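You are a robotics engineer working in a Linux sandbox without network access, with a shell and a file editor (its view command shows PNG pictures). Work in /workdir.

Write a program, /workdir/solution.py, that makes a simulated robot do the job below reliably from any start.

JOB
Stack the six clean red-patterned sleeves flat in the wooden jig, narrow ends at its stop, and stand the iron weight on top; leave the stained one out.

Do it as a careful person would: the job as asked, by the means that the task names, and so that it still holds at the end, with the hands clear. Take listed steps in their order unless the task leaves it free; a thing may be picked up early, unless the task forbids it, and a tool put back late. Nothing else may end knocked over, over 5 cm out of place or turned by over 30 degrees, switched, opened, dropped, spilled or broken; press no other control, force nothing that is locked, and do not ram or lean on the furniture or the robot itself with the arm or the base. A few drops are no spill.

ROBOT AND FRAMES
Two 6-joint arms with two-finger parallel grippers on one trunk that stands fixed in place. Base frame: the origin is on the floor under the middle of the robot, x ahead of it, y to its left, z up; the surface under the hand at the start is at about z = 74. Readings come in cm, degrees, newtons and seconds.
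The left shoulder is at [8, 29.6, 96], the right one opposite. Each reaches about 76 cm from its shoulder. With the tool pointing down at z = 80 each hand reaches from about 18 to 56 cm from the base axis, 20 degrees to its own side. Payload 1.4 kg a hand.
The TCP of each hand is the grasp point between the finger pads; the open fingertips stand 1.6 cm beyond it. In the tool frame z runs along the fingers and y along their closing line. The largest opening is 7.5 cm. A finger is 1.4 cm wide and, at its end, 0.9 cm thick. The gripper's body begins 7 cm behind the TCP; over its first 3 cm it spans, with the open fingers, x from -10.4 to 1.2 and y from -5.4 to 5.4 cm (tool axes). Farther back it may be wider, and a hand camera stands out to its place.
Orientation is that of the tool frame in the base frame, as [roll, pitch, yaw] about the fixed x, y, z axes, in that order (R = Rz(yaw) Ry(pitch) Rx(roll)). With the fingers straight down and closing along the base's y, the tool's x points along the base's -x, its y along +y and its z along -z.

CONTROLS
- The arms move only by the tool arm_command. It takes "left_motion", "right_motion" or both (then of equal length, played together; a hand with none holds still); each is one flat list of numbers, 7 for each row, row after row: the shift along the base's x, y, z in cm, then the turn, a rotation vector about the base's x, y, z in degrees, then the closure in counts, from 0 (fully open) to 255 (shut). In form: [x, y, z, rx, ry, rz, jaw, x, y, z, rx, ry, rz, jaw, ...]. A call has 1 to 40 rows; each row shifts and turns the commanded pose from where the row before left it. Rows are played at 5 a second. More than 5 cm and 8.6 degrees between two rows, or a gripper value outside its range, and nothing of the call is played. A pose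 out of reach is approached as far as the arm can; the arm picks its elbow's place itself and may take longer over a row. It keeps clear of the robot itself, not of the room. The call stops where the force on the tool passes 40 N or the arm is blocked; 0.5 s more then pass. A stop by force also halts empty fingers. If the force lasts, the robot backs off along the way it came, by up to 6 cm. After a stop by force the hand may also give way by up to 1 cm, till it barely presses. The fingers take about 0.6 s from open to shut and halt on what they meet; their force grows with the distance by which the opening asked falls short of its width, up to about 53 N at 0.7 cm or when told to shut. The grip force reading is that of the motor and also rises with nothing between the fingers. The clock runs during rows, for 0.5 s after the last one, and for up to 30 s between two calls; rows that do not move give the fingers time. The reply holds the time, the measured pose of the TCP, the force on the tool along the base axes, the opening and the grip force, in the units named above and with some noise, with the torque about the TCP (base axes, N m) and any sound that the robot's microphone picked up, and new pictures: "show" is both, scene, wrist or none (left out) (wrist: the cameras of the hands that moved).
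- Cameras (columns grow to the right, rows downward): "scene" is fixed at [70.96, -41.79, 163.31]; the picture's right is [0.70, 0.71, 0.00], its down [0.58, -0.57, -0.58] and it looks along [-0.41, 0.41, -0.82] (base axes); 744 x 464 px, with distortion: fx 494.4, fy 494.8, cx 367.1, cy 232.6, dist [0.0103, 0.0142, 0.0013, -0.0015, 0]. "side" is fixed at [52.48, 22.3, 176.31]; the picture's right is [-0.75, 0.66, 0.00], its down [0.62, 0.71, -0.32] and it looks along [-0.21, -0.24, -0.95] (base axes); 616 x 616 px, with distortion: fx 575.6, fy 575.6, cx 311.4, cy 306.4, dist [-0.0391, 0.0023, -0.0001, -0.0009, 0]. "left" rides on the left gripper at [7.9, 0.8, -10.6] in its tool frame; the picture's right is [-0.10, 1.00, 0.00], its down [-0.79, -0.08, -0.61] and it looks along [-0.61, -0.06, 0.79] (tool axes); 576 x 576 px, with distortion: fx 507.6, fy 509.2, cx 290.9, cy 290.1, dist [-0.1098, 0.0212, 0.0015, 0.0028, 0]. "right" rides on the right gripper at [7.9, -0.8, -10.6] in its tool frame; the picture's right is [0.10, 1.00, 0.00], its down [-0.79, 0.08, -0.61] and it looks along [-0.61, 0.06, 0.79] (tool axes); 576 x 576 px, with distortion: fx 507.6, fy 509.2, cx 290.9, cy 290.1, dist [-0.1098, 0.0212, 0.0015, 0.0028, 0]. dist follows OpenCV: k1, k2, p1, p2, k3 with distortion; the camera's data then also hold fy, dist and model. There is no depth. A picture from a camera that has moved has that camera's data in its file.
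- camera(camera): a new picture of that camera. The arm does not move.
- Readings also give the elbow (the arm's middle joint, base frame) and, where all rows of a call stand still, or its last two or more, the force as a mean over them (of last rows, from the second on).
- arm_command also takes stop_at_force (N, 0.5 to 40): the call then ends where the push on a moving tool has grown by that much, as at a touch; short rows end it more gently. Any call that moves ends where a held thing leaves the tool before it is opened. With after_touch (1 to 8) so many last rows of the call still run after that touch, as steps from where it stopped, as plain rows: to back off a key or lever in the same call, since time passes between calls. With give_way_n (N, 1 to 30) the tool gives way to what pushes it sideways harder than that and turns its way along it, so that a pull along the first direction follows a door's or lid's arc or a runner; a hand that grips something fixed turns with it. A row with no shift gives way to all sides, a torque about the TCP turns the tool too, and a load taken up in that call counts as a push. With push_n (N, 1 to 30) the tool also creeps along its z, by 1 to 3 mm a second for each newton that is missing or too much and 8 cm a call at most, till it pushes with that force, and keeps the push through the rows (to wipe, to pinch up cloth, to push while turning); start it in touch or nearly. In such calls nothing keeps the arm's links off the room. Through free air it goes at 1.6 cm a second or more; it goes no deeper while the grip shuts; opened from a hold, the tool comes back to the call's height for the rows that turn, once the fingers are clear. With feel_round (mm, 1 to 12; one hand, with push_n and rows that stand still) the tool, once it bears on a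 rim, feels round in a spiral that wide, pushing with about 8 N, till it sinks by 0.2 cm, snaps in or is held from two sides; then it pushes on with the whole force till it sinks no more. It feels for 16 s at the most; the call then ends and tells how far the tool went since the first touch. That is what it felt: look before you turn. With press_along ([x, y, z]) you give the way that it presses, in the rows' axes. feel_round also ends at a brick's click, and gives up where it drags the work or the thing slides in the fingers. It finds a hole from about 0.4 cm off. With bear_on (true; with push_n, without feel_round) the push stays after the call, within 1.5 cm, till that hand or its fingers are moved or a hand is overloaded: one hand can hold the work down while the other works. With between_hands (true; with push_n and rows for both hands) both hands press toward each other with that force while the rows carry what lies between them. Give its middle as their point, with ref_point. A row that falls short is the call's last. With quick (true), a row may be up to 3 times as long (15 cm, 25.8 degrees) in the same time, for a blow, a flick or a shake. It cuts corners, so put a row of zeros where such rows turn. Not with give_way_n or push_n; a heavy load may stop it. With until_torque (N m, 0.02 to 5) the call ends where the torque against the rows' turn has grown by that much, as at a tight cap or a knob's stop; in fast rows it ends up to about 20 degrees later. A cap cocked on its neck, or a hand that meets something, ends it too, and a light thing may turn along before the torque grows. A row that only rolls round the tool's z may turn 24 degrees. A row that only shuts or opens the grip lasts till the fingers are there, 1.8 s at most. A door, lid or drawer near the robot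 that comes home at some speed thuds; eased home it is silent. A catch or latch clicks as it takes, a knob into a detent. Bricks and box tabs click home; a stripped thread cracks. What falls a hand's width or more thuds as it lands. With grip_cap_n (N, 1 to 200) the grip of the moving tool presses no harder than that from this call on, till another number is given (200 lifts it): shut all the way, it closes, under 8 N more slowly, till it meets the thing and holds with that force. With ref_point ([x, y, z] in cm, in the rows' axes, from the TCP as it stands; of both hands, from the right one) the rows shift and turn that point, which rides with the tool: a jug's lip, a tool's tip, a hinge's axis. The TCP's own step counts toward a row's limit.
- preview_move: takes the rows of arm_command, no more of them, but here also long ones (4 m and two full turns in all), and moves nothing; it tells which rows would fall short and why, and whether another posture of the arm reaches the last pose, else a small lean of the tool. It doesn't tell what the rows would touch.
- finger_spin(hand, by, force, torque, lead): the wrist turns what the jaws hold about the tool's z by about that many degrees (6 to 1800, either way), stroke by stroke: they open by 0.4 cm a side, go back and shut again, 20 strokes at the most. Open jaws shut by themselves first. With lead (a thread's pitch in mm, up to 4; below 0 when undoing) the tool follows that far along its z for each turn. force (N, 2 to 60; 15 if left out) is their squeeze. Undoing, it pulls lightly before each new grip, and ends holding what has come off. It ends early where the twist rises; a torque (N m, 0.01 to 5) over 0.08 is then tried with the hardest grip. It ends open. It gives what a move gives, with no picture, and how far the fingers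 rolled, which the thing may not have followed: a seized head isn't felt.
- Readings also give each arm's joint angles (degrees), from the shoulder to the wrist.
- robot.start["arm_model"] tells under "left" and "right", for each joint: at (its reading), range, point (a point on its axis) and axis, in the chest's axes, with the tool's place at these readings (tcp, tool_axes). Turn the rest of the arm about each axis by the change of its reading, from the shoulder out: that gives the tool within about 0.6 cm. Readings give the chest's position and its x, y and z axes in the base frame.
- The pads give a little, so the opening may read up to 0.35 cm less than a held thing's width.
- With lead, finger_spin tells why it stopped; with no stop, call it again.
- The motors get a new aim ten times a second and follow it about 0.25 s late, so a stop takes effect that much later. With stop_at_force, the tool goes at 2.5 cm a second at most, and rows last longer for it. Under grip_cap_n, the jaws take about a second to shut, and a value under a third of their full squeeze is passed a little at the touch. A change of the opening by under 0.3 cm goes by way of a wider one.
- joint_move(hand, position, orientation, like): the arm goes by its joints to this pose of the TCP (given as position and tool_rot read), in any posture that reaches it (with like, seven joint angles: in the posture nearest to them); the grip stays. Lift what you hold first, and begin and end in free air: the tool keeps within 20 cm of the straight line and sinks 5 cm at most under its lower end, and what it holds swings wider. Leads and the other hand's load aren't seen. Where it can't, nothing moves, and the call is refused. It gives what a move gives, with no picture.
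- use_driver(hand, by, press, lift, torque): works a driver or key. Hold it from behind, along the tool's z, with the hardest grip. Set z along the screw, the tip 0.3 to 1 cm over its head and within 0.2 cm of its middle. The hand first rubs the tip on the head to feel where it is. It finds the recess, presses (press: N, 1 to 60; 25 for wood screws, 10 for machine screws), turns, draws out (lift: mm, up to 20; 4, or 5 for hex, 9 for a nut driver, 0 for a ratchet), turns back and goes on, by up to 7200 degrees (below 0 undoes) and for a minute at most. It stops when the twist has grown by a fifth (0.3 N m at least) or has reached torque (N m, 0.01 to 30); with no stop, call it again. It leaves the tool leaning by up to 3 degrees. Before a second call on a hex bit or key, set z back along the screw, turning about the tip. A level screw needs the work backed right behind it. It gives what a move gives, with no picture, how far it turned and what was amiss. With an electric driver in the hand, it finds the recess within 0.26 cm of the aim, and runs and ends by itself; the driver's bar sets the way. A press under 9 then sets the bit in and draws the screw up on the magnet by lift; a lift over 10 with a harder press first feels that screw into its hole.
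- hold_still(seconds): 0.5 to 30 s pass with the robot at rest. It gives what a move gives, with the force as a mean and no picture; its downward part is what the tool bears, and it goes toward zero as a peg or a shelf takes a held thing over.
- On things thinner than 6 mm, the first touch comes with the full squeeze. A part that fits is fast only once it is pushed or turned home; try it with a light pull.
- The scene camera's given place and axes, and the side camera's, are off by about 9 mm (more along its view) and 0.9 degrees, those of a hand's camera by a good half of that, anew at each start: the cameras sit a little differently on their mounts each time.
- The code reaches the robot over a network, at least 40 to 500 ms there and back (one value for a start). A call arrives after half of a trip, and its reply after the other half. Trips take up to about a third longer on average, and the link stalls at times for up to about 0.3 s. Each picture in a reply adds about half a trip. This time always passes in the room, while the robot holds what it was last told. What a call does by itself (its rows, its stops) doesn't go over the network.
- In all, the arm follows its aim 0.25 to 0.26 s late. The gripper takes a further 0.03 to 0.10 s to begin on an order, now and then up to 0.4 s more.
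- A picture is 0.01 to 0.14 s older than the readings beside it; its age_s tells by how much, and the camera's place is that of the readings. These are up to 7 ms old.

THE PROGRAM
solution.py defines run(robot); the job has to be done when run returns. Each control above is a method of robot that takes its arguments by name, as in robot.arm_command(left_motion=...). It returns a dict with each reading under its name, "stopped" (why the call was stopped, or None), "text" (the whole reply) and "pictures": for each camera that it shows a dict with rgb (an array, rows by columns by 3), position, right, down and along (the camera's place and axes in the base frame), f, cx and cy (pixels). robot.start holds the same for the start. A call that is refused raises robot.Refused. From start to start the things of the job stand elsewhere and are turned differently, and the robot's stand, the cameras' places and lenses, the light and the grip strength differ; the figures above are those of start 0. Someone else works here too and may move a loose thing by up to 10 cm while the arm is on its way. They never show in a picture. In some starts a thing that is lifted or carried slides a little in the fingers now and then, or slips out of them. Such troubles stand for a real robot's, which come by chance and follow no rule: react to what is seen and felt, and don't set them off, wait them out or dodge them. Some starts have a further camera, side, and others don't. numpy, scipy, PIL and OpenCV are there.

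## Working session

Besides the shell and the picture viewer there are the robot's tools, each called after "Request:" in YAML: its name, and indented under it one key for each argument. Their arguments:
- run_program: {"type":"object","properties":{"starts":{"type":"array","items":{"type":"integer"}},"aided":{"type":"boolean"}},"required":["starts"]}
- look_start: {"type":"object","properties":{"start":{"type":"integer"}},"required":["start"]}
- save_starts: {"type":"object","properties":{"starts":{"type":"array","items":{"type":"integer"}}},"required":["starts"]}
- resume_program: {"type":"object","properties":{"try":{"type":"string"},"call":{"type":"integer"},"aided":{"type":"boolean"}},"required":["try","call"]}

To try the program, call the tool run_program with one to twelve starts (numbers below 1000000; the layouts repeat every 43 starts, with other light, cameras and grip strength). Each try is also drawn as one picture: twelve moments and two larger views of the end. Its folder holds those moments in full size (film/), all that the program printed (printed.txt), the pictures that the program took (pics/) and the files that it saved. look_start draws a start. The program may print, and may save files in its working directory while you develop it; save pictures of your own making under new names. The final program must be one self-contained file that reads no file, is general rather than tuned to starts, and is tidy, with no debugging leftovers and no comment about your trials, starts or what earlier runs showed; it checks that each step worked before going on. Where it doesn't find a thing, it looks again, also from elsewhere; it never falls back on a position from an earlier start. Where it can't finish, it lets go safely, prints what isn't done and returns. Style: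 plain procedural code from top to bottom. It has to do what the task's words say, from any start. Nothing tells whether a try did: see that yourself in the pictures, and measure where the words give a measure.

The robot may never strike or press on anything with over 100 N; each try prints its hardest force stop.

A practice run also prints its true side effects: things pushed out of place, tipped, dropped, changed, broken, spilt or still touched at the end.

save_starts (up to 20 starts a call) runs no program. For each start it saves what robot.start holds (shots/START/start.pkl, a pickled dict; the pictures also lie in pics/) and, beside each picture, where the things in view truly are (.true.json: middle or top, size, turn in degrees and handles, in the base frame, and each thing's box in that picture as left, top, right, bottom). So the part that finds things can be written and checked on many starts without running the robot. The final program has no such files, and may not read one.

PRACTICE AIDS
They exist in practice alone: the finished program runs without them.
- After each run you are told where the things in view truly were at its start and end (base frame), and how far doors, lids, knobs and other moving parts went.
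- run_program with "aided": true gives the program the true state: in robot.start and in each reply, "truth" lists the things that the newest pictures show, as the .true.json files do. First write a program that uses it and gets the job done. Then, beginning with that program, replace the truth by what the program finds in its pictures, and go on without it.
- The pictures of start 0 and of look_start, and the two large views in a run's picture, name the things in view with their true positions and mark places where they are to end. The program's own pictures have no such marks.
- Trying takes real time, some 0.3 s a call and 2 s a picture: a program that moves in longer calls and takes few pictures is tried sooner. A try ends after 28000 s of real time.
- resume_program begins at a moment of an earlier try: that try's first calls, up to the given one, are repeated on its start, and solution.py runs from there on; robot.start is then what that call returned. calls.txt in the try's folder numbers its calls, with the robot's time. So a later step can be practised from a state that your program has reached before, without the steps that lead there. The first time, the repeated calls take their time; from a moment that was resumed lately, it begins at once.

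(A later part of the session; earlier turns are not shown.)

```bash
cd /workdir; cat dev/p1.py dev/dbg.py
```

```text
import itertools

import cv2
import numpy as np
from scipy.ndimage import gaussian_filter1d, map_coordinates
from scipy.optimize import least_squares
from scipy.spatial.transform import Rotation

# Lengths are in cm and angles in degrees. A flat pose is (x, y, yaw).
DEBUG, TILT = [], []  #D
TABLE, WOOD, PAPER, DARK = range(4)
TOP = 74.0
DECK = TOP + 1.0
FENCE_TOP = DECK + 2.1
FENCES = np.array([(2.2, 9.8), (18.6, 26.2)])
RAILS = (4.0, 11.0, 18.0, 24.4)
WEIGHT = [(3.1, 0, 1.6), (0.7, 1.6, 3.0), (1.3, 3.0, 4.6)]  # radius, bottom and top of its disc, neck and knob
KNOB = np.array([0, 0, 3.7])
ROW = 16.5 + 7 * np.arange(7)  # from the jig along the rails: the overlapping sleeves, the topmost first
PARKING, STATION = 16.0, 30.5  # likewise: places for the stained sleeve, and for those beyond the right arm's reach
DOWN = np.diag([-1.0, 1.0, -1.0])
RAKE, EDGE_YAW = -15, -7  # the fingers' slant in the plane of their pads, and the direction of a sleeve's near edge
SCOOP_GAP, HELD = 3.4, 0.06


# ---------------------------------------------------------------- geometry

def turn(x=0.0, y=0.0, z=0.0):
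    return Rotation.from_euler("xyz", [x, y, z], degrees=True).as_matrix()


def spin(vector):
    return Rotation.from_rotvec(vector, degrees=True).as_matrix()


def rotvec(axes):
    return Rotation.from_matrix(axes).as_rotvec(degrees=True)


def unit(v):
    return v / np.maximum(np.linalg.norm(v, axis=-1, keepdims=True), 1e-9)


def ramp(value, low, high):
    return np.clip((value - low) / (high - low), 0, 1)


def span(half, step):
    return np.arange(-round(half / step), round(half / step) + 1) * step


def outof(pose, points):
    """Points given in a flat pose's frame, in the frame around it."""
    return np.asarray(points, float) @ turn(z=pose[2]).T + [pose[0], pose[1], 0]


def into(pose, points):
    return (np.asarray(points, float) - [pose[0], pose[1], 0]) @ turn(z=pose[2])


def relative(frame, pose):
    """A flat pose as seen from another."""
    return np.r_[into(frame, [pose[0], pose[1], 0])[:2], pose[2] - frame[2]]


def absolute(frame, pose):
    return np.r_[outof(frame, [pose[0], pose[1], 0])[:2], pose[2] + frame[2]]


def solid(pose, x, right, left, low, high, kind):
    """A prism between two x, with the y of its right and left sides at each of them."""
    corners = [(x[0], right[0], 0), (x[1], right[1], 0), (x[1], left[1], 0), (x[0], left[0], 0)]
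    return {"corners": outof(pose, corners), "low": low, "high": high, "kind": kind}


def fixtures(jig):
    """The jig's board, stop and four fences, then the rails; the origin is the middle of the stop's inner face."""
    parts = [solid(jig, (-1.1, 28.2), (-5.25, -8.0), (5.25, 8.0), TOP, DECK, WOOD),
             solid(jig, (-0.9, 0), (-3, -3), (3, 3), DECK, FENCE_TOP, WOOD)]
    for x in FENCES:
        inner = 3.45 + 0.12 * x
        parts += [solid(jig, x, inner, inner + 0.9, DECK, FENCE_TOP, WOOD), solid(jig, x, -inner - 0.9, -inner, DECK, FENCE_TOP, WOOD)]
    return parts + [solid(jig, (x - 0.72, x + 0.72), (9.55, 9.55), (65.6, 65.6), TOP, DECK - 0.1, WOOD) for x in RAILS]


def sleeve(pose, height=DECK, margin=0.0):
    """A sleeve; its origin is the middle of its narrow end."""
    half = np.array([3.15, 6.95]) + margin
    return solid(pose, (-0.25 - margin, 27.0 + margin), -half, half, height - 0.02, height, PAPER)


def first_hit(origin, rays, solids):
    """For each ray the index of the solid that it meets first, or -1."""
    nearest, index = np.full(len(rays), np.inf), np.full(len(rays), -1)
    for k, part in enumerate(solids):
        corners = part["corners"]
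        normals = np.vstack([np.cross(np.roll(corners, -1, 0) - corners, [0, 0, 1]), [0, 0, 1], [0, 0, -1]])
        room = np.r_[(normals[:4] * corners).sum(1), part["high"], -part["low"]] - normals @ origin
        rate = rays @ normals.T + 1e-12
        enter = np.where(rate < 0, room / rate, 0).max(1)
        hit = (enter < np.where(rate > 0, room / rate, np.inf).min(1)) & (enter < nearest)
        nearest[hit], index[hit] = enter[hit], k
    return index


# ---------------------------------------------------------------- pictures

def materials(rgb):
    """How much each pixel looks like table, wood, paper or dark metal, with the table as the reference colour."""
    smooth = cv2.GaussianBlur(rgb.astype(np.float32), (0, 0), 0.8)
    level = np.log(smooth + 4)
    spots = cv2.blur(level, (9, 9))[::4, ::4].reshape(-1, 3)
    greenness = spots @ [-0.7, 1, -0.3]
    r, g, b = np.moveaxis(level - np.median(spots[greenness > np.percentile(greenness, 92)], 0), 2, 0)
    table = ramp(r - g, 0.26, 0.1) * ramp(b - g, 0.25, 0.15) * ramp(smooth[..., 0], 235, 205)
    wood = np.maximum(ramp(r - g, 0.15, 0.4), ramp(smooth[..., 0], 240, 250)) * ramp(b - g, 0.02, -0.1)
    rest = (1 - table) * (1 - wood)
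    paper = rest * ramp(r, 0.2, 0.7)
    return np.array([table, wood, paper, np.maximum(rest - paper, ramp(g, -0.65, -1.0))], np.float32)


def project(view, points):
    lens = view["lens"]
    c = (points - view["place"]) @ view["axes"]
    x, y = (np.clip(c[..., k] / np.maximum(c[..., 2], 0.5), -1.5, 1.5) for k in (0, 1))
    k1, k2, p1, p2, k3 = lens.get("dist", np.zeros(5))
    r = x * x + y * y
    gain = 1 + r * (k1 + r * (k2 + r * k3))
    u = x * gain + 2 * p1 * x * y + p2 * (r + 2 * x * x)
    v = y * gain + 2 * p2 * x * y + p1 * (r + 2 * y * y)
    return np.stack([lens["cx"] + lens["f"] * u, lens["cy"] + lens.get("fy", lens["f"]) * v], -1)


def new_view(picture):
    """A picture with its camera's pose, its materials, and the two maps that step up at wood and at paper."""
    maps = materials(picture["rgb"])
    return {"lens": picture, "maps": maps, "steps": {WOOD: (1 + maps[WOOD] - maps[TABLE]) / 2, PAPER: maps[PAPER]},
            "free": np.pad(np.ones(np.array(maps[0].shape) - 8, np.uint8), 4), "place": np.array(picture["position"], float),
            "axes": np.array([picture["right"], picture["down"], picture["along"]], float).T}


def mask_fingers(view, tcp, axes, gap):
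    sections = [(0.8, -0.8, 1.8, 0.5), (1.0, -2.8, -1.0, 1.0), (1.3, -5, -3.4, 1.7), (1.3, -9, -7.0, 3.4)]
    for side, k in itertools.product((-1, 1), range(3)):
        corners = [(x, side * (gap / 2 + y), z) for front, back, z, thick in sections[k:k + 2] for x, y in ((front, -0.12), (front, thick), (back, -0.12))]
        cv2.fillConvexPoly(view["free"], cv2.convexHull(project(view, np.array(corners) @ axes.T + tcp).astype(np.int32)), 0)
    view["free"][int(project(view, axes @ [1.3, 0, -6.4] + tcp)[1]):] = 0


def sample(image, uv):
    return map_coordinates(image, [uv[..., 1], uv[..., 0]], order=1, mode="nearest", output=float)


def shows(view, points):
    return sample(view["free"], project(view, points)) > 0.9


def sample_steps(steps, kinds, uv):
    values = np.zeros(uv.shape[:-1])
    for kind, image in steps.items():
        values[kinds == kind] = sample(image, uv[kinds == kind])
    return values


def outline(view, solids, wanted, spacing=0.33):
    """Points on the wanted solids' edges where two materials should meet, with normals toward the paper or the wood."""
    points, tangents, owners = [], [], []
    for k in wanted:
        part = solids[k]
        for a, b in zip(part["corners"], np.roll(part["corners"], -1, 0)):
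            count = int(np.linalg.norm(b - a) / spacing) + 1
            for z in [part["high"]] + [part["low"]] * (part["kind"] == WOOD):
                points += list(a + np.outer((np.arange(count) + 0.5) / count, b - a) + [0, 0, z])
                tangents += [b - a] * count
                owners += [k] * count
    points, tangents, owners = np.array(points), unit(np.array(tangents)), np.array(owners)
    rays = unit(points - view["place"])
    across = unit(np.cross(rays, tangents))
    hits = np.array([first_hit(view["place"], rays + side * 0.002 * across, solids) for side in (-1, 1)])
    before, after = np.array([part["kind"] for part in solids] + [TABLE])[hits]
    keep = (before != after) & (hits == owners).any(0) & (rays @ view["axes"][:, 2] > 0.55)
    normals = unit(project(view, points + 0.02 * tangents) - project(view, points))[:, ::-1] * [-1, 1] * np.sign(after - before)[:, None]
    return {"points": points[keep], "normals": normals[keep], "kinds": np.maximum(before, after)[keep], "owners": owners[keep]}


def search(view, edges, pose, grids, gap):
    """The flat pose on a grid around this one at which the edges agree best with the view."""
    steps = {kind: cv2.GaussianBlur(image, (0, 0), gap / 2) for kind, image in view["steps"].items()}
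    local, offset, best = into(pose, edges["points"]), gap * edges["normals"][:, None], (-np.inf, pose)
    for dy, dyaw in itertools.product(*grids[1:]):
        tries = pose + np.array([(dx, dy, dyaw) for dx in grids[0]])
        uv = project(view, outof((0, tries[0, 1], tries[0, 2]), local)[:, None] + tries * [1, 0, 0])
        rise = sample_steps(steps, edges["kinds"], uv + offset) - sample_steps(steps, edges["kinds"], uv - offset)
        score = (rise * np.abs(rise) * sample(view["free"], uv)).sum(0)
        if score.max() > best[0]:
            best = score.max(), tries[score.argmax()]
    return best[1]


def nearest_edges(view, edges, uv, reach):
    """How far along its normal each edge shows in the view, and how clearly."""
    blur = 1.5 + reach / 10
    margin = int(3 * blur)
    offsets = np.arange(-reach - margin, reach + margin + 1)
    line = uv[:, None] + offsets[:, None] * edges["normals"][:, None]
    rise = 2.5 * blur * gaussian_filter1d(sample_steps(view["steps"], edges["kinds"], line), blur, order=1) * sample(view["free"], line)
    offsets, rise = offsets[margin:-margin], rise[:, margin:-margin]
    k = np.clip((rise * (1 - 0.3 * (offsets / reach) ** 2)).argmax(1), 1, len(offsets) - 2)
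    a, b, c = (rise[np.arange(len(k)), k + j] for j in (-1, 0, 1))
    return offsets[k] + 0.5 * np.clip((a - c) / np.minimum(a - 2 * b + c, -1e-6), -1, 1), b


def shifted(view, pivot, change):
    rotation = spin(change[3:6])
    return dict(view, place=rotation @ (view["place"] - pivot) + pivot + change[:3], axes=rotation @ view["axes"])


def fit(view, pivot, doubt, reaches, solids, wanted, first=(0,) * 6, pose=None):
    """Fit the view's camera, and with a pose also the sleeve that lies there, to the edges in the picture.

    From a first guess on, the camera shifts and turns about the pivot within about doubt (cm, degrees). Returns that change, the
    sleeve's pose, the number of edge points found on the solids, and the share found of those on the solids and on the sleeve."""
    x, sigma = np.r_[first, np.zeros(3)], np.r_[np.repeat(doubt, 3), 1.0, 1.0, 3.0]
    start = np.zeros(3) if pose is None else pose
    extra = [] if pose is None else [len(solids)]
    for reach in reaches:
        now = shifted(view, pivot, x)
        edges = outline(now, solids + [sleeve(start + x[6:], DECK + 0.03)][:len(extra)], list(wanted) + extra)
        uv = project(now, edges["points"])
        offset, clear = nearest_edges(now, edges, uv, reach)
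        own, local, weight = edges["owners"] == len(solids), into(start + x[6:], edges["points"]), 1.0 * (clear > 0.4)

        def misses(x):
            points = np.where(own[:, None], outof(start + x[6:], local), edges["points"])
            return weight * (((project(shifted(view, pivot, x), points) - uv) * edges["normals"]).sum(1) - offset)

        def costs(x, scale=0.25 * reach + 0.5):
            miss = misses(x) / scale
            return np.r_[scale * np.sign(miss) * np.sqrt(np.log1p(miss ** 2)), 1.5 * x / sigma]

        x = least_squares(costs, x, max_nfev=10).x
    found, expected = (weight > 0) & (np.abs(misses(x)) < 2.5), shows(now, edges["points"])
    shares = [(found & part).sum() / max((expected & part).sum(), 12) for part in (~own, own)]
    if DEBUG: DEBUG[0](shifted(view, pivot, x), edges, found)  #D
    return x[:6], start + x[6:], (found & ~own).sum(), shares


def find_mount(picture, tcp, axes, gap):
    """Place and axes of a hand's camera in the tool frame, corrected by where the fingertips show."""
    view = new_view(picture)
    dark = -np.log(cv2.GaussianBlur(picture["rgb"].astype(np.float32), (0, 0), 0.8).max(2) + 10)
    view["steps"] = {DARK: -np.exp(-dark)}
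    chain = np.array([(-0.55, 0.06, 1.36), (0.6, 0.06, 1.5), (0.6, 0.37, 1.5), (0.6, 0.68, -0.35)]) + [0, gap / 2, 0]
    along = np.concatenate([k + (np.arange(n) + 0.5) / n for k, n in enumerate((8, 5, 8))])
    side = np.repeat([-1, 1], len(along))[:, None]

    def pixels(shift, ahead=0.0):
        points = np.tile(np.transpose([np.interp(along + ahead, range(4), c) for c in chain.T]), (2, 1))
        return project(view, (points * np.where([0, 1, 0], side, 1) - shift) @ axes.T + tcp)

    uv = pixels(np.zeros(3))
    edges = {"normals": unit(pixels(np.zeros(3), 0.02) - uv)[:, ::-1] * [-1, 1] * side, "kinds": np.full(len(uv), DARK)}
    tries = np.array(list(itertools.product(span(56, 2), repeat=2)))
    for finger in np.split(np.arange(len(uv)), 2):
        inner, outer = (sample(dark, uv[finger] + tries[:, None] + s * edges["normals"][finger]) for s in (2.5, -2.5))
        uv[finger] += tries[(np.clip(inner - outer, -0.5, 0.5).mean(1) - 0.5 * inner.std(1)).argmax()]
    shift = least_squares(lambda s: (pixels(s) - uv).ravel(), np.zeros(3)).x
    for reach in (5, 3):
        uv = pixels(shift)
        offset, _ = nearest_edges(view, edges, uv, reach)
        shift = least_squares(lambda s: ((pixels(s) - uv) * edges["normals"]).sum(1) - offset, shift, loss="soft_l1", f_scale=0.5).x
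    return axes.T @ (view["place"] - tcp) + shift, axes.T @ view["axes"]


def blot(view, pose):
    """The area of solid brown that the view shows on a sleeve."""
    x, y = np.meshgrid(np.arange(1, 26, 0.25), span(6, 0.25))
    points = outof(pose, np.dstack([x, y, np.full_like(x, DECK)]))
    brown = (sample(view["maps"][WOOD], project(view, points)) > 0.5) & shows(view, points) & (np.abs(y) < 2 + 0.12 * x)
    return cv2.erode(brown.astype(np.uint8), np.ones((5, 5))).sum() / 16


def ring(radius, height, count=24):
    angles = np.arange(count) * 2 * np.pi / count
    return np.stack([radius * np.cos(angles), radius * np.sin(angles), np.full(count, height)], 1)


def spot_weight(view, around, room, step=0.7):
    """The foot of the weight, searched within this room of a point at the same height, and how well it matches (0 to 1)."""
    feet = np.add(around, [(x, y, 0) for x in span(room[0], step) for y in span(room[1], step)])
    inside, outside = np.vstack([ring(2.5, 1.6, 12), ring(1.3, 1.6, 6), ring(0.6, 4.6, 3)]), ring(4.3, 0.8, 16)
    score = np.zeros(len(feet))
    for points, wanted in ((inside, view["maps"][DARK]), (outside, 1 - view["maps"][DARK])):
        uv = project(view, feet[:, None] + points)
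        seen = sample(view["free"], uv)
        score += (sample(wanted, uv) * seen).sum(1) / np.maximum(seen.sum(1), 0.7 * len(points))
    return feet[score.argmax()], score.max() - 1


def fit_weight(view, foot):
    """Shift the weight, upright or leaning on something, until its silhouette covers the iron in the view.

    Returns its knob, and the share of the silhouette that is iron, less that of a band around it."""
    gain = (2 * view["maps"][DARK] - 1) * view["free"]

    def covered(middle, axes, margin=0.0):
        mask = np.zeros(gain.shape, np.uint8)
        for radius, low, high in np.add(WEIGHT, [margin, -margin, margin]):
            uv = project(view, middle + (np.vstack([ring(radius, low), ring(radius, high)]) - KNOB / 3) @ axes.T)
            cv2.fillConvexPoly(mask, cv2.convexHull(np.round(16 * uv).astype(np.int32)), 1, shift=4)
        return gain[mask > 0]

    sight, best = unit(foot - view["place"]), (-np.inf, None, 0)
    steps = np.array([view["axes"][:, 0], np.cross(sight, view["axes"][:, 0]), 2 * sight])
    for tilt in [np.zeros(3), *ring(28, 0, 12)]:
        middle, axes = foot + KNOB / 3, spin(tilt)
        for size, step in itertools.product((0.4, 0.4, 0.4, 0.4, 0.2, 0.2, 0.2, 0.1, 0.1, 0.05), steps):
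            middle = max((middle + s * size * step for s in (0, -1, 1)), key=lambda middle: covered(middle, axes).sum())
        pixels, wider = covered(middle, axes), covered(middle, axes, 1.0)
        if DEBUG: TILT.append((pixels.sum(), tilt, middle))  #D
        score = pixels.sum() * (0.975 if tilt.any() else 1)
        if score > best[0]:
            iron, around = (pixels > 0).sum(), (wider > 0).sum() - (pixels > 0).sum()
            best = score, middle + axes @ KNOB * 2 / 3, iron / (len(pixels) + 1) - around / (len(wider) - len(pixels) + 1)
    return best[1:]
np.set_printoptions(precision=2, suppress=True, linewidth=190)  #D
LAST, COUNT = [None], [0]  #D
def note(*a): print(*a, file=open('log.txt', 'a'), flush=True)  #D
def keep(view, edges, found): LAST[0] = view, edges, found  #D
DEBUG.append(keep)  #D
def snap(tag, marks=()):  #D
    view, edges, found = LAST[0]; im = view['lens']['rgb'][..., ::-1].copy(); vis = shows(view, edges['points'])  #D
    for k, (u, v) in enumerate(project(view, edges['points'])):  #D
        if vis[k]: cv2.circle(im, (int(u * 8), int(v * 8)), 12, (255, 0, 0) if found[k] else (0, 0, 255), -1, cv2.LINE_AA, 3)  #D
    for u, v in project(view, np.reshape(marks, (-1, 3))): cv2.circle(im, (int(u), int(v)), 2, (255, 0, 255), -1)  #D
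    COUNT[0] += 1; cv2.imwrite('v%02d_%s.jpg' % (COUNT[0], tag), im)  #D
TRUE = {}  #D
def truth(robot, tag='', lo=-99, hi=99):  #D
    if 'truth' not in robot.start: return  #D
    def poses(rep):  #D
        out = []  #D
        for t in {tuple(t['centre']): t for t in rep['truth'] if 'sleeve' in t['name']}.values():  #D
            c = np.array(t['corners']); k = int(np.argmin([np.linalg.norm(c[i] - c[(i + 1) % 4]) for i in range(4)]))  #D
            a, b = (c[k] + c[(k + 1) % 4]) / 2, (c[(k + 2) % 4] + c[(k + 3) % 4]) / 2  #D
            out.append((np.r_[a[:2], np.degrees(np.arctan2(*(b - a)[1::-1]))], t['top_z'], t['name'][0]))  #D
        return sorted(out, key=lambda o: o[0][1])  #D
    if 'J' not in TRUE: TRUE['J'] = poses(robot.start)[0][0] * [1, 1, 0] + [0.15, -16.5, 0]  #D
    rep = robot.camera(camera='side' if 'side' in robot.start['pictures'] else 'scene')  #D
    note('     TRUE', tag, *['%s%s z%.1f' % (n if n == 's' else '', relative(TRUE['J'], p).round(1), z - 75) for p, z, n in poses(rep) if lo < p[1] - TRUE['J'][1] < hi])  #D
DUMPS = [0]  #D
def dump(arm, job):  #D
    import pickle; DUMPS[0] += 1  #D
    a = {k: v for k, v in arm.items() if k != 'robot'}; a['reply'] = {'pictures': {k: dict(v) for k, v in a['reply'].get('pictures', {}).items()}}  #D
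    pickle.dump((a, job), open('d%02d.pkl' % DUMPS[0], 'wb')); note('   dump', DUMPS[0])  #D
def held(arm, job, tag, near=None):  #D
    robot = arm['robot']  #D
    if 'truth' not in robot.start: return  #D
    if 'J' not in TRUE: truth(robot)  #D
    rep = robot.camera(camera='side' if 'side' in robot.start['pictures'] else 'scene')  #D
    tip = tip_of(arm, job['jig']); ts = [t for t in rep['truth'] if 'sleeve' in t['name']]  #D
    t = min(ts, key=lambda t: np.linalg.norm((into(TRUE['J'], t['centre']) - [0, 0, 75] - tip - [-1, 4, 0]) * [1, 1, 3]))  #D
    c = into(TRUE['J'], t['corners']) - [0, 0, 75]  #D
    note('     HELD', tag, 'tip', tip.round(1), 'NF', c[0].round(1), 'NN', c[1].round(1), 'WN', c[2].round(1), 'WF', c[3].round(1), 'C', (into(TRUE['J'], t['centre']) - [0, 0, 75]).round(1))  #D
def wtruth(robot, job, arm=None):  #D
    if 'truth' not in robot.start: return  #D
    if 'J' not in TRUE: truth(robot)  #D
    rep = robot.camera(camera='scene')  #D
    for t in rep['truth']:  #D
        if 'weight' in t['name']: note('     WEIGHT', np.array(t['centre']), 'jig', into(TRUE['J'], t['centre']), {k: v for k, v in t.items() if 'tilt' in k or 'top' in k}, '' if arm is None else ('tcp-knob', arm['place'] - t['centre'] - [0, 0, 1.4])); break  #D
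def wsnap(view, foot):  #D
    im = view['lens']['rgb'][..., ::-1].copy()  #D
    for r, lo, hi in WEIGHT:  #D
        for z in (lo, hi):  #D
            for u, v in project(view, foot + ring(r, z)): cv2.circle(im, (int(u), int(v)), 1, (255, 0, 255), -1)  #D
    COUNT[0] += 1; cv2.imwrite('v%02d_weight.jpg' % COUNT[0], np.hstack([im, cv2.cvtColor((255 * view['maps'][DARK] * view['free']).astype(np.uint8), cv2.COLOR_GRAY2BGR)]))  #D
```

```bash
cd /workdir; cat dev/p2.py dev/p3.py
```

```text
# ---------------------------------------------------------------- arms

class Unfinished(Exception):
    """A step failed although it was tried again."""


JOINTS = [0, 1, 3, 4, 5, 6]
PLAY = np.array([0.3, 1.45, 1.15, 0.75, 0.85, 0.55])


def forward(arm, q):
    """Pose of the TCP at these joint angles, and how it changes with each of them."""
    model, axes, shift, joints = arm["model"], np.eye(3), arm["chest"], []
    for angle, j in zip(q, JOINTS):
        point, axis = axes @ model["point"][j] + shift, axes @ model["axis"][j]
        joints.append((point, axis))
        step = spin(axis * (angle - model["at"][j]))
        axes, shift = step @ axes, step @ (shift - point) + point
    tcp = axes @ model["tcp"] + shift
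    points, lines = np.array(joints).transpose(1, 0, 2)
    return tcp, axes @ np.transpose(model["tool_axes"]), np.vstack([np.radians(np.cross(lines, tcp - points).T), lines.T])


def inverse(arm, place, axes, q):
    """Joint angles for a pose, starting from q, and what is left of the distance to it."""
    low, high = np.array(arm["model"]["range"])[JOINTS].T
    for _ in range(25):
        tcp, now, jacobian = forward(arm, q)
        error = np.r_[place - tcp, rotvec(axes @ now.T)]
        if np.abs(error).max() < 0.005:
            break
        step = np.linalg.solve(jacobian.T @ jacobian + 1e-4 * np.eye(6), jacobian.T @ error)
        q = np.clip(q + step / max(1, np.abs(step).max() / 20), low, high)
    return q, np.abs(error).max()


def believe(arm, bias):
    """Take the joints to stand this far from their motors' readings."""
    arm["bias"] = bias
    arm["place"], arm["axes"], _ = forward(arm, arm["motors"] + bias)


def read(arm, reply):
    name = arm["name"]
    place, axes = np.array(reply[name + "_position"], float), turn(*reply[name + "_tool_rot"])
    arm["motors"] = inverse(arm, place, axes, np.array(reply[name + "_joint angles"], float)[JOINTS])[0]
    arm["gap"], arm["force"], arm["reply"] = reply[name + "_finger_gap"], np.array(reply[name + "_force"], float), reply
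    believe(arm, arm["bias"])


def new_arm(robot, name, home):
    arm = {"name": name, "robot": robot, "model": robot.start["arm_model"][name], "chest": np.array(robot.start["chest position"], float),
           "opening": 7.5, "lead": np.array([-PLAY, PLAY]), "bias": np.zeros(6), "mount": None, "located": False, "level": 0.3}
    read(arm, robot.start)
    arm["aim"], arm["home"] = (arm["place"], arm["axes"]), (np.array(home, float), DOWN)
    return arm


def learn(arm, way, moved):
    """Note how far each joint has stayed behind its aim: a small surprise is friction, a large one a load, which acts both ways."""
    lag = inverse(arm, *arm["aim"], arm["motors"])[0] - arm["motors"]
    change = lag - np.where(way > 0, arm["lead"][1], arm["lead"][0])
    driven = moved | (way * change > 0)
    change = np.where(driven, change, lag - np.clip(lag, *arm["lead"]))
    friction = np.clip(change, -0.3 - 0.5 * PLAY, 0.3 + 0.5 * PLAY)
    arm["lead"] = arm["lead"] + change - friction + friction * driven * np.where([way < 0, way > 0], 0.8, 0.15)


def move(arm, poses, opening=None, step=3.0, rest=1, free=True, stalls=0, **options):
    """Take the TCP through the poses on straight lines, aiming each joint past its goal by its friction.

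    In free air, where the arm comes to rest teaches how much that friction is, and a stopped move is finished slowly.
    Tells whether all rows were played; if not, the hand steps away from the robot's body if that was in the way, and the aim is taken anew."""
    arm["opening"] = arm["opening"] if opening is None else opening
    counts = 255 * (1 - arm["opening"] / 7.5)
    origin, before, (aim, aim_axes) = arm["place"], arm["motors"], arm["aim"]
    lead = np.clip(inverse(arm, aim, aim_axes, before)[0] - before, *arm["lead"])
    place, axes, rows, passed, way = arm["place"], arm["axes"], [], [], np.zeros(6)
    q = anchor = before + arm["bias"]
    for k, (goal, goal_axes) in enumerate(poses):
        swing = rotvec(goal_axes @ axes.T)
        n = int(max(np.linalg.norm(goal - place) / step, np.linalg.norm(swing) / (2.5 * step))) + 1
        for s in np.arange(1, n + 1) / n:
            q = inverse(arm, place + s * (goal - place), spin(s * swing) @ axes, q)[0]
            moving = np.abs(q - anchor) > 0.08
            way, anchor = np.where(moving, np.sign(q - anchor), way), np.where(moving, q, anchor)
            lead = np.where(way > 0, arm["lead"][1], np.where(way < 0, arm["lead"][0], 0.6 * lead + 0.4 * arm["lead"].mean(0)))
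            target, target_axes, _ = forward(arm, q - arm["bias"] + lead)
            row = np.r_[target - aim, rotvec(target_axes @ aim_axes.T)]
            parts = int(max(np.linalg.norm(row[:3]) / 4.9, np.linalg.norm(row[3:]) / 8.4)) + 1
            rows += [[*(row / parts), counts]] * parts
            passed.append((place + (s - 0.5 / n) * (goal - place), k))
            aim, aim_axes = target, target_axes
        place, axes = goal, goal_axes
    rows += [[0, 0, 0, 0, 0, 0, counts]] * rest
    for k in range(0, len(rows), 40):
        chosen = {key: value for key, value in options.items() if key != "show" or k + 40 >= len(rows)}
        reply = arm["robot"].arm_command(**{arm["name"] + "_motion": np.ravel(rows[k:k + 40]).tolist()}, **chosen)
        stopped, short = bool(reply["stopped"]), "out of reach" in reply["text"]
        if stopped or short:
            break
    if short and "body" in reply["text"] and reply[arm["name"] + "_position"][2] > DECK + 6:
        reply = arm["robot"].arm_command(**{arm["name"] + "_motion": [3, 0, 0, 0, 0, 0, counts] + [0, 0, 0, 0, 0, 0, counts] * 2})
        note('   BACKOFF', reply['text'][-150:])  #D
    read(arm, reply)
    missing, loaded = np.linalg.norm(place - arm["place"]), arm["gap"] > arm["opening"] + 1
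    arm["aim"] = aim, aim_axes
    if len(poses): note('  mv', arm["name"][0], 't %.1f' % reply['t'], 'err', arm['place'] - poses[-1][0], rotvec(arm['axes'] @ poses[-1][1].T), 'F', arm['force'], 'gap', arm['gap'], reply['stopped'] or '')  #D
    if stopped or short or free and rest and missing > 2.5 and not loaded:
        arm["aim"] = forward(arm, arm["motors"] + (0 if stopped else lead))[:2]
        if stopped: note('   ROWS', np.array(rows[k:k + 6]), reply[arm["name"] + "_joint angles"], reply["text"][:900])  #D
        note('   RESYNC', round(missing, 2), [l for l in reply['text'].split('\n') if 'reach' in l or 'commanded' in l])  #D
    elif free and rest:
        learn(arm, way, way * (arm["motors"] - before) > 0.15)
    if stopped and free and passed and missing > 3:
        stalls += missing > np.linalg.norm(place - origin) - 1
        if stalls > 3:
            raise Unfinished("the %s arm is blocked" % arm["name"])
        k = min(passed, key=lambda point: np.linalg.norm(point[0] - arm["place"]))[1]
        return move(arm, poses[k:], step=1, rest=rest, stalls=stalls, **dict(options, stop_at_force=30))
    return not (stopped or short)


def arrive(arm, pose, within, **options):
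    """Move to a pose, and again while the arm comes to rest too far from it."""
    for _ in range(4):
        move(arm, [pose], **options)
        if np.linalg.norm(arm["place"] - pose[0]) < within:
            break


def tip_at(frame, point, tilt, gap=0.0):
    """The TCP pose that puts the right-hand fingertip at a point of a flat frame (z above the deck), the tool tilted from straight down."""
    axes = turn(z=frame[2] + tilt[2]) @ turn(x=tilt[0]) @ turn(y=tilt[1]) @ DOWN
    return outof(frame, point) + [0, 0, DECK] - axes @ [0, -gap / 2, 1.6], axes


def tip_of(arm, frame, gap=0.0):
    return into(frame, arm["place"] + arm["axes"] @ [0, -gap / 2, 1.6]) - [0, 0, DECK]


def touch(arm, frame, point, tilt, gap=0.0):
    """Lower the fingertip toward this point, and on past it, until something holds it up. Returns its height there."""
    for depth in point[2] - np.array([0, 0.5, 1.0]):
        move(arm, [tip_at(frame, (point[0], point[1], depth), tilt, gap)], step=1, free=False)
        level = tip_of(arm, frame, gap)[2]
        note('   touch', tip_of(arm, frame, gap) - [point[0], point[1], 0], depth)  #D
        if level > depth + 0.3:
            break
    return level


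def give(arm, way):
    """How far the soft joints let a fingertip go along each axis, for each cm that it is pushed up while it slides this way."""
    rates = forward(arm, arm["motors"])[2][:3]
    sideways = rates[:2] @ (PLAY * rates[2]) / (PLAY @ rates[2] ** 2)
    return np.r_[sideways * (0.65 - 0.5 * unit(way) @ outward(arm, arm["place"])), 1]


def from_shoulder(arm, point):
    return (point - arm["chest"] - arm["model"]["point"][0]) * [1, 1, 0]


def outward(arm, point):
    return unit(from_shoulder(arm, point))


def bearing(arm, point):
    return np.degrees(np.arctan2(*outward(arm, point)[1::-1]))


def reaches(arm, pose, spare=2.5):
    return inverse(arm, pose[0] + spare * outward(arm, pose[0]), pose[1], arm["motors"])[1] < 0.05


def withdraw(arm):
    """Straight up, then back to the arm's resting place."""
    if np.linalg.norm(arm["place"] - arm["home"][0]) > 4:
        lift = arm["place"] + [0, 0, max(0, DECK + 10 - arm["place"][2])] - outward(arm, arm["place"])
        move(arm, [(lift, arm["axes"]), arm["home"]], rest=0)


def scene_view(robot):
    return new_view(robot.camera(camera="scene")["pictures"]["scene"])


def hand_view(arm):
    """What the hand's camera shows now, placed where the arm is believed to be."""
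    name = arm["name"]
    picture = arm["reply"].get("pictures", {}).get(name) or arm["robot"].camera(camera=name)["pictures"][name]
    if arm["mount"] is None:
        arm["mount"] = find_mount(picture, *forward(arm, arm["motors"])[:2], arm["gap"])
    view = dict(new_view(picture), place=arm["place"] + arm["axes"] @ arm["mount"][0], axes=arm["axes"] @ arm["mount"][1])
    mask_fingers(view, arm["place"], arm["axes"], arm["gap"])
    return view


def correct(arm, change):
    q = inverse(arm, arm["place"] + change[:3], spin(change[3:]) @ arm["axes"], arm["motors"] + arm["bias"])[0]
    believe(arm, q - arm["motors"])


# ---------------------------------------------------------------- looking

def things(job, without=None, margin=1.0):
    """The fixtures and the paper that may hide them; the sleeves on the rails are drawn larger by the margin."""
    parts = fixtures(job["jig"]) + [sleeve(pose, DECK, margin) for k, pose in job["row"].items() if k != without]
    return parts + [solid(job["jig"], (0, 30), (-4, -8.3), (4, 8.3), DECK, DECK + 0.2, PAPER)] * (job["stacked"] > 0)


def fixed_edges(job):
    return range(len(fixtures(job["jig"])))


def new_job(jig):
    """The jig, and where on the rails beside it to look for the sleeves, the topmost first."""
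    return {"jig": jig, "row": {k: absolute(jig, (0.2, y, 0)) for k, y in enumerate(ROW)}, "stacked": 0, "doubt": 8, "skim": 0.17}


def survey(view):
    """Where the scene camera sees the jig with the row of sleeves."""
    jig = np.array([28.0, -17.0, 0.0])
    for grids, gap in (([span(18, 1), span(25, 1), span(12, 4)], 3), ([span(1, 0.25), span(1, 0.25), span(3, 0.5)], 1.5)):
        solids = things(new_job(jig), margin=0)
        jig = search(view, outline(view, solids, range(len(solids)), 1.5), jig, grids, gap)
    return jig


def find_camera(view, arm, job, share, depth):
    """The change of the hand's believed pose that fits the view to the fixtures; None if they aren't recognised.

    It is sought ever farther off, in as many searches as depth; a hand that is not yet located is also tried tilted each way."""
    solids, centre, best = things(job, margin=0), np.r_[arm["place"][:2], 0], (0, None)
    edges = outline(view, solids, range(len(solids)), 0.8)
    searches = [(0, 1, 0, 7, 0.5), (1.5, 0.3, 0, 7, 0.7), (5, 0.5, 4, 12, 1.5)]
    searches, tilts = (searches[:depth], [np.zeros(3)]) if arm["located"] else (searches[2:], [np.zeros(3), *ring(5, 0, 6)])
    for (room, step, yaw, gap, doubt), tilt in itertools.product(searches, tilts):
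        seen = search(shifted(view, arm["place"], np.r_[0, 0, 0, tilt]), edges, centre, [span(room, step), span(room, step), span(yaw, 4)], gap)
        first = np.r_[(centre - seen)[:2], 0, rotvec(turn(z=-seen[2]) @ spin(tilt))]
        ranges = [reach for reach in (30, 18, 10, 6, 4) if reach < 40 * doubt]
        change, _, count, shares = fit(view, arm["place"], (doubt, 3 * doubt), ranges, things(job), fixed_edges(job), first)
        note('   cam', first[[0, 1, 5]], change, count, round(shares[0], 2))  #D
        likely = np.linalg.norm(arm["place"] + change[:3] - forward(arm, arm["motors"])[0]) < job["doubt"]
        if likely and count > 1.1 * best[0] and count >= 40 and shares[0] > share:
            best = count, change
            if shares[0] > 0.85:
                break
    return best[1]


def look(arm, job, share=0.65, depth=3):
    """Correct the arm's bias by its camera's picture. Returns the corrected view, or None."""
    view = hand_view(arm)
    dump(arm, job)  #D
    change = find_camera(view, arm, job, share, depth)
    if change is None:
        snap('nolook')  #D
        return None
    view = shifted(view, arm["place"], change)
    correct(arm, change)
    arm["located"] = True
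    return view


def look_at_jig(arm, job, x=8, pitch=0, heights=(9, 13, 17)):
    """Rise clear of the robot's body, and look along the jig from above this x."""
    for height in heights:
        place, axes = tip_at(job["jig"], (x, -3, height), (40, pitch, -14))
        risen = arm["place"] + [0, 0, max(0, place[2] - arm["place"][2])], arm["axes"]
        view = look(arm, job) if move(arm, [risen, (place, axes)], 7.5, rest=2, show="wrist") else None
        if view is not None:
            return view
    raise Unfinished("the jig is not recognised")


def find_jig(right):
    """Find the jig from above, then place it where the right arm's readings have it."""
    seen = survey(scene_view(right["robot"]))
    look_at_jig(right, new_job(seen), heights=(13, 17, 21))
    shift = np.r_[(forward(right, right["motors"])[0] - right["place"])[:2], 0]
    correct(right, np.r_[shift, 0, 0, 0])
    job = dict(new_job(seen + shift), doubt=3.5, scene_shift=shift)
    move(right, [tip_at(job["jig"], (15, -7.5, 5), (61, RAKE, EDGE_YAW))], 2, rest=2, show="wrist")
    look(right, job, depth=2)
    job["bias at jig"] = right["bias"]
    return job


def find_sleeve(arm, job, k):
    """Look for sleeve k where it was last known, then from higher up and farther around. Notes its pose; returns the view."""
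    middle = absolute(job["row"][k], (14, 0, 0))
    for height, grids, gap in ((9, (span(2.5, 0.25), span(3, 0.25), span(12, 1)), 6), (14, (span(6, 0.5), span(8, 0.5), span(32, 2)), 9),
                               (19, (span(10, 0.5), span(14, 0.5), span(45, 3)), 9)):
        if arm["name"] == "right":
            spot = tip_at(middle * [1, 1, 0], (-5, -8 - (height - 9) / 2, height), (44, 0, -14))
        else:
            spot = tip_at(np.r_[middle[0], middle[1] - 1, min(bearing(arm, middle), -15)], (-9, 0, height + 1), (0, 0, 0))
        move(arm, [spot], 7.5, rest=2, show="wrist")
        view = look(arm, job) or hand_view(arm)
        solids = things(job, without=k)
        edges = outline(view, solids + [sleeve(job["row"][k], DECK + 0.03)], [len(solids)], 0.7)
        pose = absolute(search(view, edges, middle, grids, gap), (-14, 0, 0))
        change, pose, _, shares = fit(view, arm["place"], (0.3, 0.9), (10, 6, 4, 4), solids, fixed_edges(job), pose=pose)
        note('   sleeve', k, relative(job["jig"], pose), change, _, np.round(shares, 2), 'blot', blot(view, pose)); snap('sleeve%d' % k)  #D
        if min(shares) > 0.65:
            view = shifted(view, arm["place"], change)
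            correct(arm, change)
            job["row"][k] = pose
            return view
    raise Unfinished("sleeve %d of the row is not found" % (k + 1))


# ---------------------------------------------------------------- sleeves

def lift_off(arm, axes):
    """Raise the fingertips off a sleeve. If they have caught in it, open and shut them, however slowly they go, until they come loose."""
    low = arm["place"]
    for k, opening in enumerate((0, 1, 3, 7.5, 0, 7.5)):
        for _ in range(25):
            move(arm, [(low + [0, 0, 2.2 if k else 3], axes)], opening, step=2, rest=8 * (k > 0), free=False)
            if arm["place"][2] > low[2] + 1.3:
                return
            note('   HOOKED', opening)  #D
            if abs(arm["gap"] - opening) < 0.4:
                break
    raise Unfinished("the %s hand has caught in a sleeve" % arm["name"])


def drag(arm, start, goal, point, level, press):
    """Put the shut fingertips on a point of a sleeve at about this level, press, and slide it from one flat pose to another.

    The hand is turned to keep its camera off the robot's body, and presses less deep near the shoulder, where the arm is stiffer.
    Returns the share of the way that the fingertips made."""
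    way = outof(goal, point) - outof(start, point)
    midway = outof(start, point) + way / 2
    inward = 1 if arm["name"] == "right" else -1
    heading = inward * max(inward * bearing(arm, midway), 75 * ramp(midway[0], 36.5, 26.5)) - start[2]
    press *= min(1, np.linalg.norm(from_shoulder(arm, midway)) / 39) ** 1.5
    for lean in range(8, 48, 8):
        tilt = (0, -lean, heading)
        x, y, z = np.add(point, [0, 0, level]) + turn(z=heading) @ turn(y=-lean) @ [0.2, 0, 0]
        if all(reaches(arm, tip_at(pose, (x, y, z + 4), tilt)) for pose in (start, goal)):
            break
    note('   drag', relative(start, goal), point, tilt)  #D
    move(arm, [tip_at(start, (x, y, z + 5), tilt)], 0, rest=0)
    arrive(arm, tip_at(start, (x, y, z + arm["level"] + 1.4), tilt), 0.5)
    arm["level"] = touch(arm, start, (x, y, z + arm["level"] - 0.7), tilt) - z
    z += arm["level"]
    ahead, length = -press * give(arm, way), np.linalg.norm(way)
    origin, (x, y, _) = arm["place"], tip_of(arm, start)
    for share in (1, 1, 1, 1) if length < 4 else (0.2, 0.6, 1, 1):
        place, axes = tip_at(start + share * (goal - start), (x, y, z), tilt)
        sliding = move(arm, [(place + ahead, axes)], step=1.2, free=False) and tip_of(arm, start)[2] > z - 0.6
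        short = (place - arm["place"]) * [1, 1, 0]
        note('     short', short, arm['force'])  #D
        snagged = np.linalg.norm(short) > 2.2 or np.linalg.norm(arm["force"][:2]) > 20
        if snagged or not sliding or share == 1 and np.linalg.norm(short) < 0.25 + 0.07 * length:
            break
        ahead += 0.7 * short
    made = (arm["place"] - origin) @ way / length ** 2
    lift_off(arm, axes)
    return made


def slide(left, job, k, y):
    """Slide sleeve k along the rails in short legs, until it lies square and this far from the jig.

    It may swivel under the fingertips, so they press on the rail from which that would straighten it.
    They also work it a little toward the robot, away from what stands beyond its wide end. Once stuck, they press elsewhere."""
    jig, slack, stuck = job["jig"], 1, 0
    for _ in range(14):
        find_sleeve(left, job, k)
        start = relative(jig, job["row"][k])
        middle, yaw = outof(start, (14, 0, 0))[1], start[2]
        rest = abs(y - middle)
        if rest < 1.3 * slack and abs(yaw) < 6 * slack:
            withdraw(left)
            return
        slack += 0.3 * (rest < 4)
        way = np.copysign(max(rest / (rest // 10 + 1), abs(yaw) / 4 - 2.5), y - middle)
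        inward = np.clip(start[0] + 0.8, -0.5, 0.7)
        rail = RAILS[2 if stuck % 2 or -30 < np.sign(way) * yaw < -8 else 1] + inward / 2
        crossing = start[1] + (rail - start[0]) * np.tan(np.radians(yaw))
        point = into(start, (rail, crossing + np.sign(way) * (1.5, 2.7, -1.2)[stuck % 3], 0))
        goal = absolute(jig, (rail - inward - point[0], middle + way, 0))
        made = drag(left, job["row"][k], goal, point, 0, 0.9 if stuck else 1.2)
        job["row"][k] = job["row"][k] + min(made, 1) * (goal - job["row"][k])
        stuck += made < 0.4
        note('   made', round(made, 2), 'STUCK' * bool(made < 0.4))  #D
        truth(left["robot"], 'dragged', 8, 70)  #D
    raise Unfinished("sleeve %d of the row does not slide" % (k + 1))


def scoop_site(job, k):
    """Where the near edge of sleeve k crosses between the middle rails, and the yaw of a finger pad along that edge."""
    x, y, yaw = relative(job["jig"], absolute(job["row"][k], (15.5, -5.3, 0)))
    return absolute(job["jig"], (np.clip(x, 14.0, 15.4), y, 0)), EDGE_YAW + yaw


def scoop(arm, job, k):
    """Skim the lower finger over the table and under the edge of sleeve k, turn it flatter, shut and lift.

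    Returns how far from its narrow end the sleeve is held, or None. After a miss it will skim lower, after a jam on the table higher."""
    site, yaw = scoop_site(job, k)
    upright, flat = (30, RAKE, yaw), (52, RAKE, yaw)
    held(arm, job, 'before')  #D
    move(arm, [tip_at(site, p, upright, SCOOP_GAP) for p in ((-0.5, -1.2, 4.5), (0, -0.7, 1.6))], SCOOP_GAP, step=2)
    table = touch(arm, site, (0, -0.7, -1.4), upright, SCOOP_GAP)
    for y, z in ((-1.2, 0.28), (-0.4, 0.13), (0.4, 0.03), (1.5, 0)):
        move(arm, [tip_at(site, (0, y, table + job["skim"] + z), upright, SCOOP_GAP)], step=0.5, free=y < 1)
        note('   slid', tip_of(arm, site, SCOOP_GAP) - [0, 0, table])  #D
        if tip_of(arm, site, SCOOP_GAP)[1] < min(y - 1, -0.3):
            move(arm, [tip_at(site, (0, -2, z), upright, SCOOP_GAP) for z in (0.5, 4.5)], step=1.2, rest=0)
            job["skim"] += 0.08
            note('   JAM')  #D
            return None
    grip = tip_of(arm, job["row"][k], SCOOP_GAP)[0]
    move(arm, [tip_at(site, (0, 2.1, table + 1.0), flat, SCOOP_GAP)], step=1.2, rest=0)
    move(arm, [], 0, rest=4)
    note('   shut', round(grip, 2), tip_of(arm, job["row"][k]), arm["gap"])  #D
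    job["row"][k] = job["row"][k] + [0, 1, 0]
    move(arm, [tip_at(site, p, flat) for p in ((0, 2.5, 4), (0, 0, 10))], step=2, rest=0)
    if arm["gap"] > HELD:
        return grip
    job["skim"] = max(0, job["skim"] - 0.06)
    return None


def bring(arm, job, k, grip):
    """Carry sleeve k to above the jig. If it slips out before that, note where it must have fallen and return False."""
    believe(arm, job["bias at jig"])
    here, above = tip_of(arm, job["jig"]), np.array([grip + 4, 0.5, 13])
    count = int(here[1] / 10) + 1
    for share in np.arange(1, count + 1) / count:
        move(arm, [tip_at(job["jig"], here + share * (above - here), (52 + 20 * share, RAKE, EDGE_YAW))], step=2.5, rest=0)
        x, y, _ = tip_of(arm, job["jig"])
        if arm["gap"] <= HELD and y > 4:
            job["row"][k] = absolute(job["jig"], (x - grip, y + 6, 0))
            return False
    del job["row"][k]
    return True


def lay(arm, job, grip):
    """Bring the held sleeve down between the fences, a little back where they are wider apart, and slide it up to the stop.

    It keeps to the near side: an edge on a near fence can be tucked in, but paper pushed into a far fence kinks."""
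    way = [(4, -3, 8.5, 72), (2.5, -5, 5.5, 67), (1.0, -4.0, 3.4, 63), (-0.4, -3.5, 2.5, 61), (-0.4, -6.8, 2.5, 61), (-0.4, -7.5, 5, 61)]
    way = [tip_at(job["jig"], (grip + x, y, z), (tilt, RAKE, EDGE_YAW)) for x, y, z, tilt in way]
    move(arm, way[:3], step=1.5)
    move(arm, way[3:4], step=0.8)
    held(arm, job, 'low %.2f' % arm['gap'])  #D
    move(arm, [], 2, rest=3)
    move(arm, way[4:], step=1.2, rest=2, show="wrist")
    job["stacked"] += 1
    if look(arm, job, 0.87, depth=1) is not None:
        job["bias at jig"] = arm["bias"]
    truth(arm["robot"], 'laid', -99, 9)  #D


def paper_share(view, job, x, y, z):
    """The share of paper along lines of points in the jig's frame."""
    points = outof(job["jig"], np.stack(np.broadcast_arrays(x, y, z), -1))
    seen = shows(view, points)
    note('     seen', seen.sum(-1).ravel())  #D
    return (sample(view["maps"][PAPER], project(view, points)) * seen).sum(-1) / np.maximum(seen.sum(-1), 6)


def stack_faults(view, job):
    """How much of each fence's top is under paper, by side and end, and how far the paper stands out at the wide end.

    A raised corner seems to stand out too, so the part of that end counts that does so least."""
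    x = np.linspace(*FENCES.T, 16, axis=1)
    covered = paper_share(view, job, x, np.reshape([-1, 1], (2, 1, 1)) * (3.85 + 0.12 * x), FENCE_TOP)
    lines = np.broadcast_arrays(np.arange(24, 34, 0.1), span(4, 1)[:, None], DECK + 0.04 * job["stacked"] + 0.15)
    ends = 24 + 0.1 * (sample(view["maps"][PAPER], project(view, outof(job["jig"], np.dstack(lines)))) > 0.5).sum(1)
    note('   faults', covered.ravel(), ends - 26.75)  #D
    return covered, np.percentile(ends, 25) - 26.75


def on_stop(right, job):
    """Whether a narrow end has ridden up onto the stop."""
    share = paper_share(look_at_jig(right, job, 3, 22, (10, 13, 17)), job, -0.3, span(2.7, 0.3), FENCE_TOP)
    note('   on stop', share); snap('stop')  #D
    return share > 0.3


def tuck(arm, job, side, x, beyond):
    """Through the gap between the fences, push a sleeve's edge inward until it is this far beyond its place."""
    jig, tilt, edge = job["jig"], (0, -8, 0), 2.8 + 0.12 * x + 1.0 - beyond
    move(arm, [tip_at(jig, (15, side * 9, z), tilt) for z in (6, 1)], 0)
    deck = touch(arm, jig, (15, side * 9, -1.8), tilt) + DECK - TOP
    move(arm, [tip_at(jig, p, tilt) for p in ((15, side * 9, deck + 1), (x, side * 8.5, deck + 0.6))], step=1)
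    for y in (edge + 1.2, edge):
        move(arm, [tip_at(jig, (x, side * y, deck + 0.5), tilt)], step=0.6)
    held(arm, job, 'tucked')  #D
    move(arm, [tip_at(jig, (x, side * (edge + 1.5), deck + z), tilt) for z in (1, 6)], step=2, rest=0)


def settle(right, job):
    """Check that the top sleeve lies flat between the fences and at the stop, and nudge it until it does."""
    jig, level, tucks, drags = job["jig"], 0.1 * job["stacked"], 0, 0
    for _ in range(9):
        covered, gap = stack_faults(look_at_jig(right, job), job)
        snap('check')  #D
        if covered.max() > 0.3 + 0.05 * tucks:
            side, end = np.unravel_index(covered.argmax(), covered.shape)
            tuck(right, job, (-1, 1)[side], (12.3, 15.3)[end], 0.3 + 0.3 * tucks)
            tucks += 1
        elif on_stop(right, job):
            drag(right, jig, absolute(jig, (1.4, 0, 0)), (12, 0, 0), level, 0.7)
        elif gap > 0.4 + 0.25 * drags:
            drag(right, absolute(jig, (min(gap, 1.6), 0, 0)), absolute(jig, (-0.15, 0, 0)), (7 + 2 * (drags % 2), 0, 0), level, 0.7)
            drags += gap < 1.6
        else:
            return
        truth(right["robot"], 'nudged', -99, 9)  #D
    raise Unfinished("a sleeve does not lie flat at the stop")


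def make_room(right, job):
    move(right, [tip_at(job["jig"], (8, -14, 14), (40, 0, -14))], 7.5, rest=0)


def awkward(right, job, k):
    """Whether sleeve k lies too far off, too much askew, or too near the jig or the stained sleeve to be scooped."""
    _, y, yaw = relative(job["jig"], absolute(job["row"][k], (14, 0, 0)))
    site, edge_yaw = scoop_site(job, k)
    far = y > 47 or y > STATION + 2.5 and not reaches(right, tip_at(site, (0, 2, -0.5), (30, RAKE, edge_yaw), SCOOP_GAP), 3.5)
    return far or abs(yaw) > 15 or y < (PARKING + 11.5 if min(job["row"]) < k else PARKING - 1.5)


def stack_sleeve(right, left, job, k):
    """Take sleeve k to the jig, unless it is stained."""
    for attempt in range(10):
        if attempt in (4, 7) or awkward(right, job, k):
            make_room(right, job)
            slide(left, job, k, min(STATION, ROW[k]))
        if blot(find_sleeve(right, job, k), job["row"][k]) > 2.5:
            return
        grip = None if awkward(right, job, k) else scoop(right, job, k)
        if grip is not None and bring(right, job, k, grip):
            lay(right, job, grip)
            settle(right, job)
            return
    raise Unfinished("sleeve %d of the row could not be picked up" % (k + 1))


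def stack_sleeves(right, left, job):
    """Stack the clean sleeves from the top of the row down. The stained one is slid off those under it, and back afterward."""
    left["home"] = np.array([32, job["jig"][1] + 54, 99]), DOWN
    withdraw(left)
    for k in range(len(ROW)):
        note('SLEEVE', k)  #D
        stack_sleeve(right, left, job, k)
        if k in job["row"] and k < len(ROW) - 1:
            make_room(right, job)
            slide(left, job, k, PARKING)
    make_room(right, job)
    for k in job["row"]:
        slide(left, job, k, ROW[k])
```

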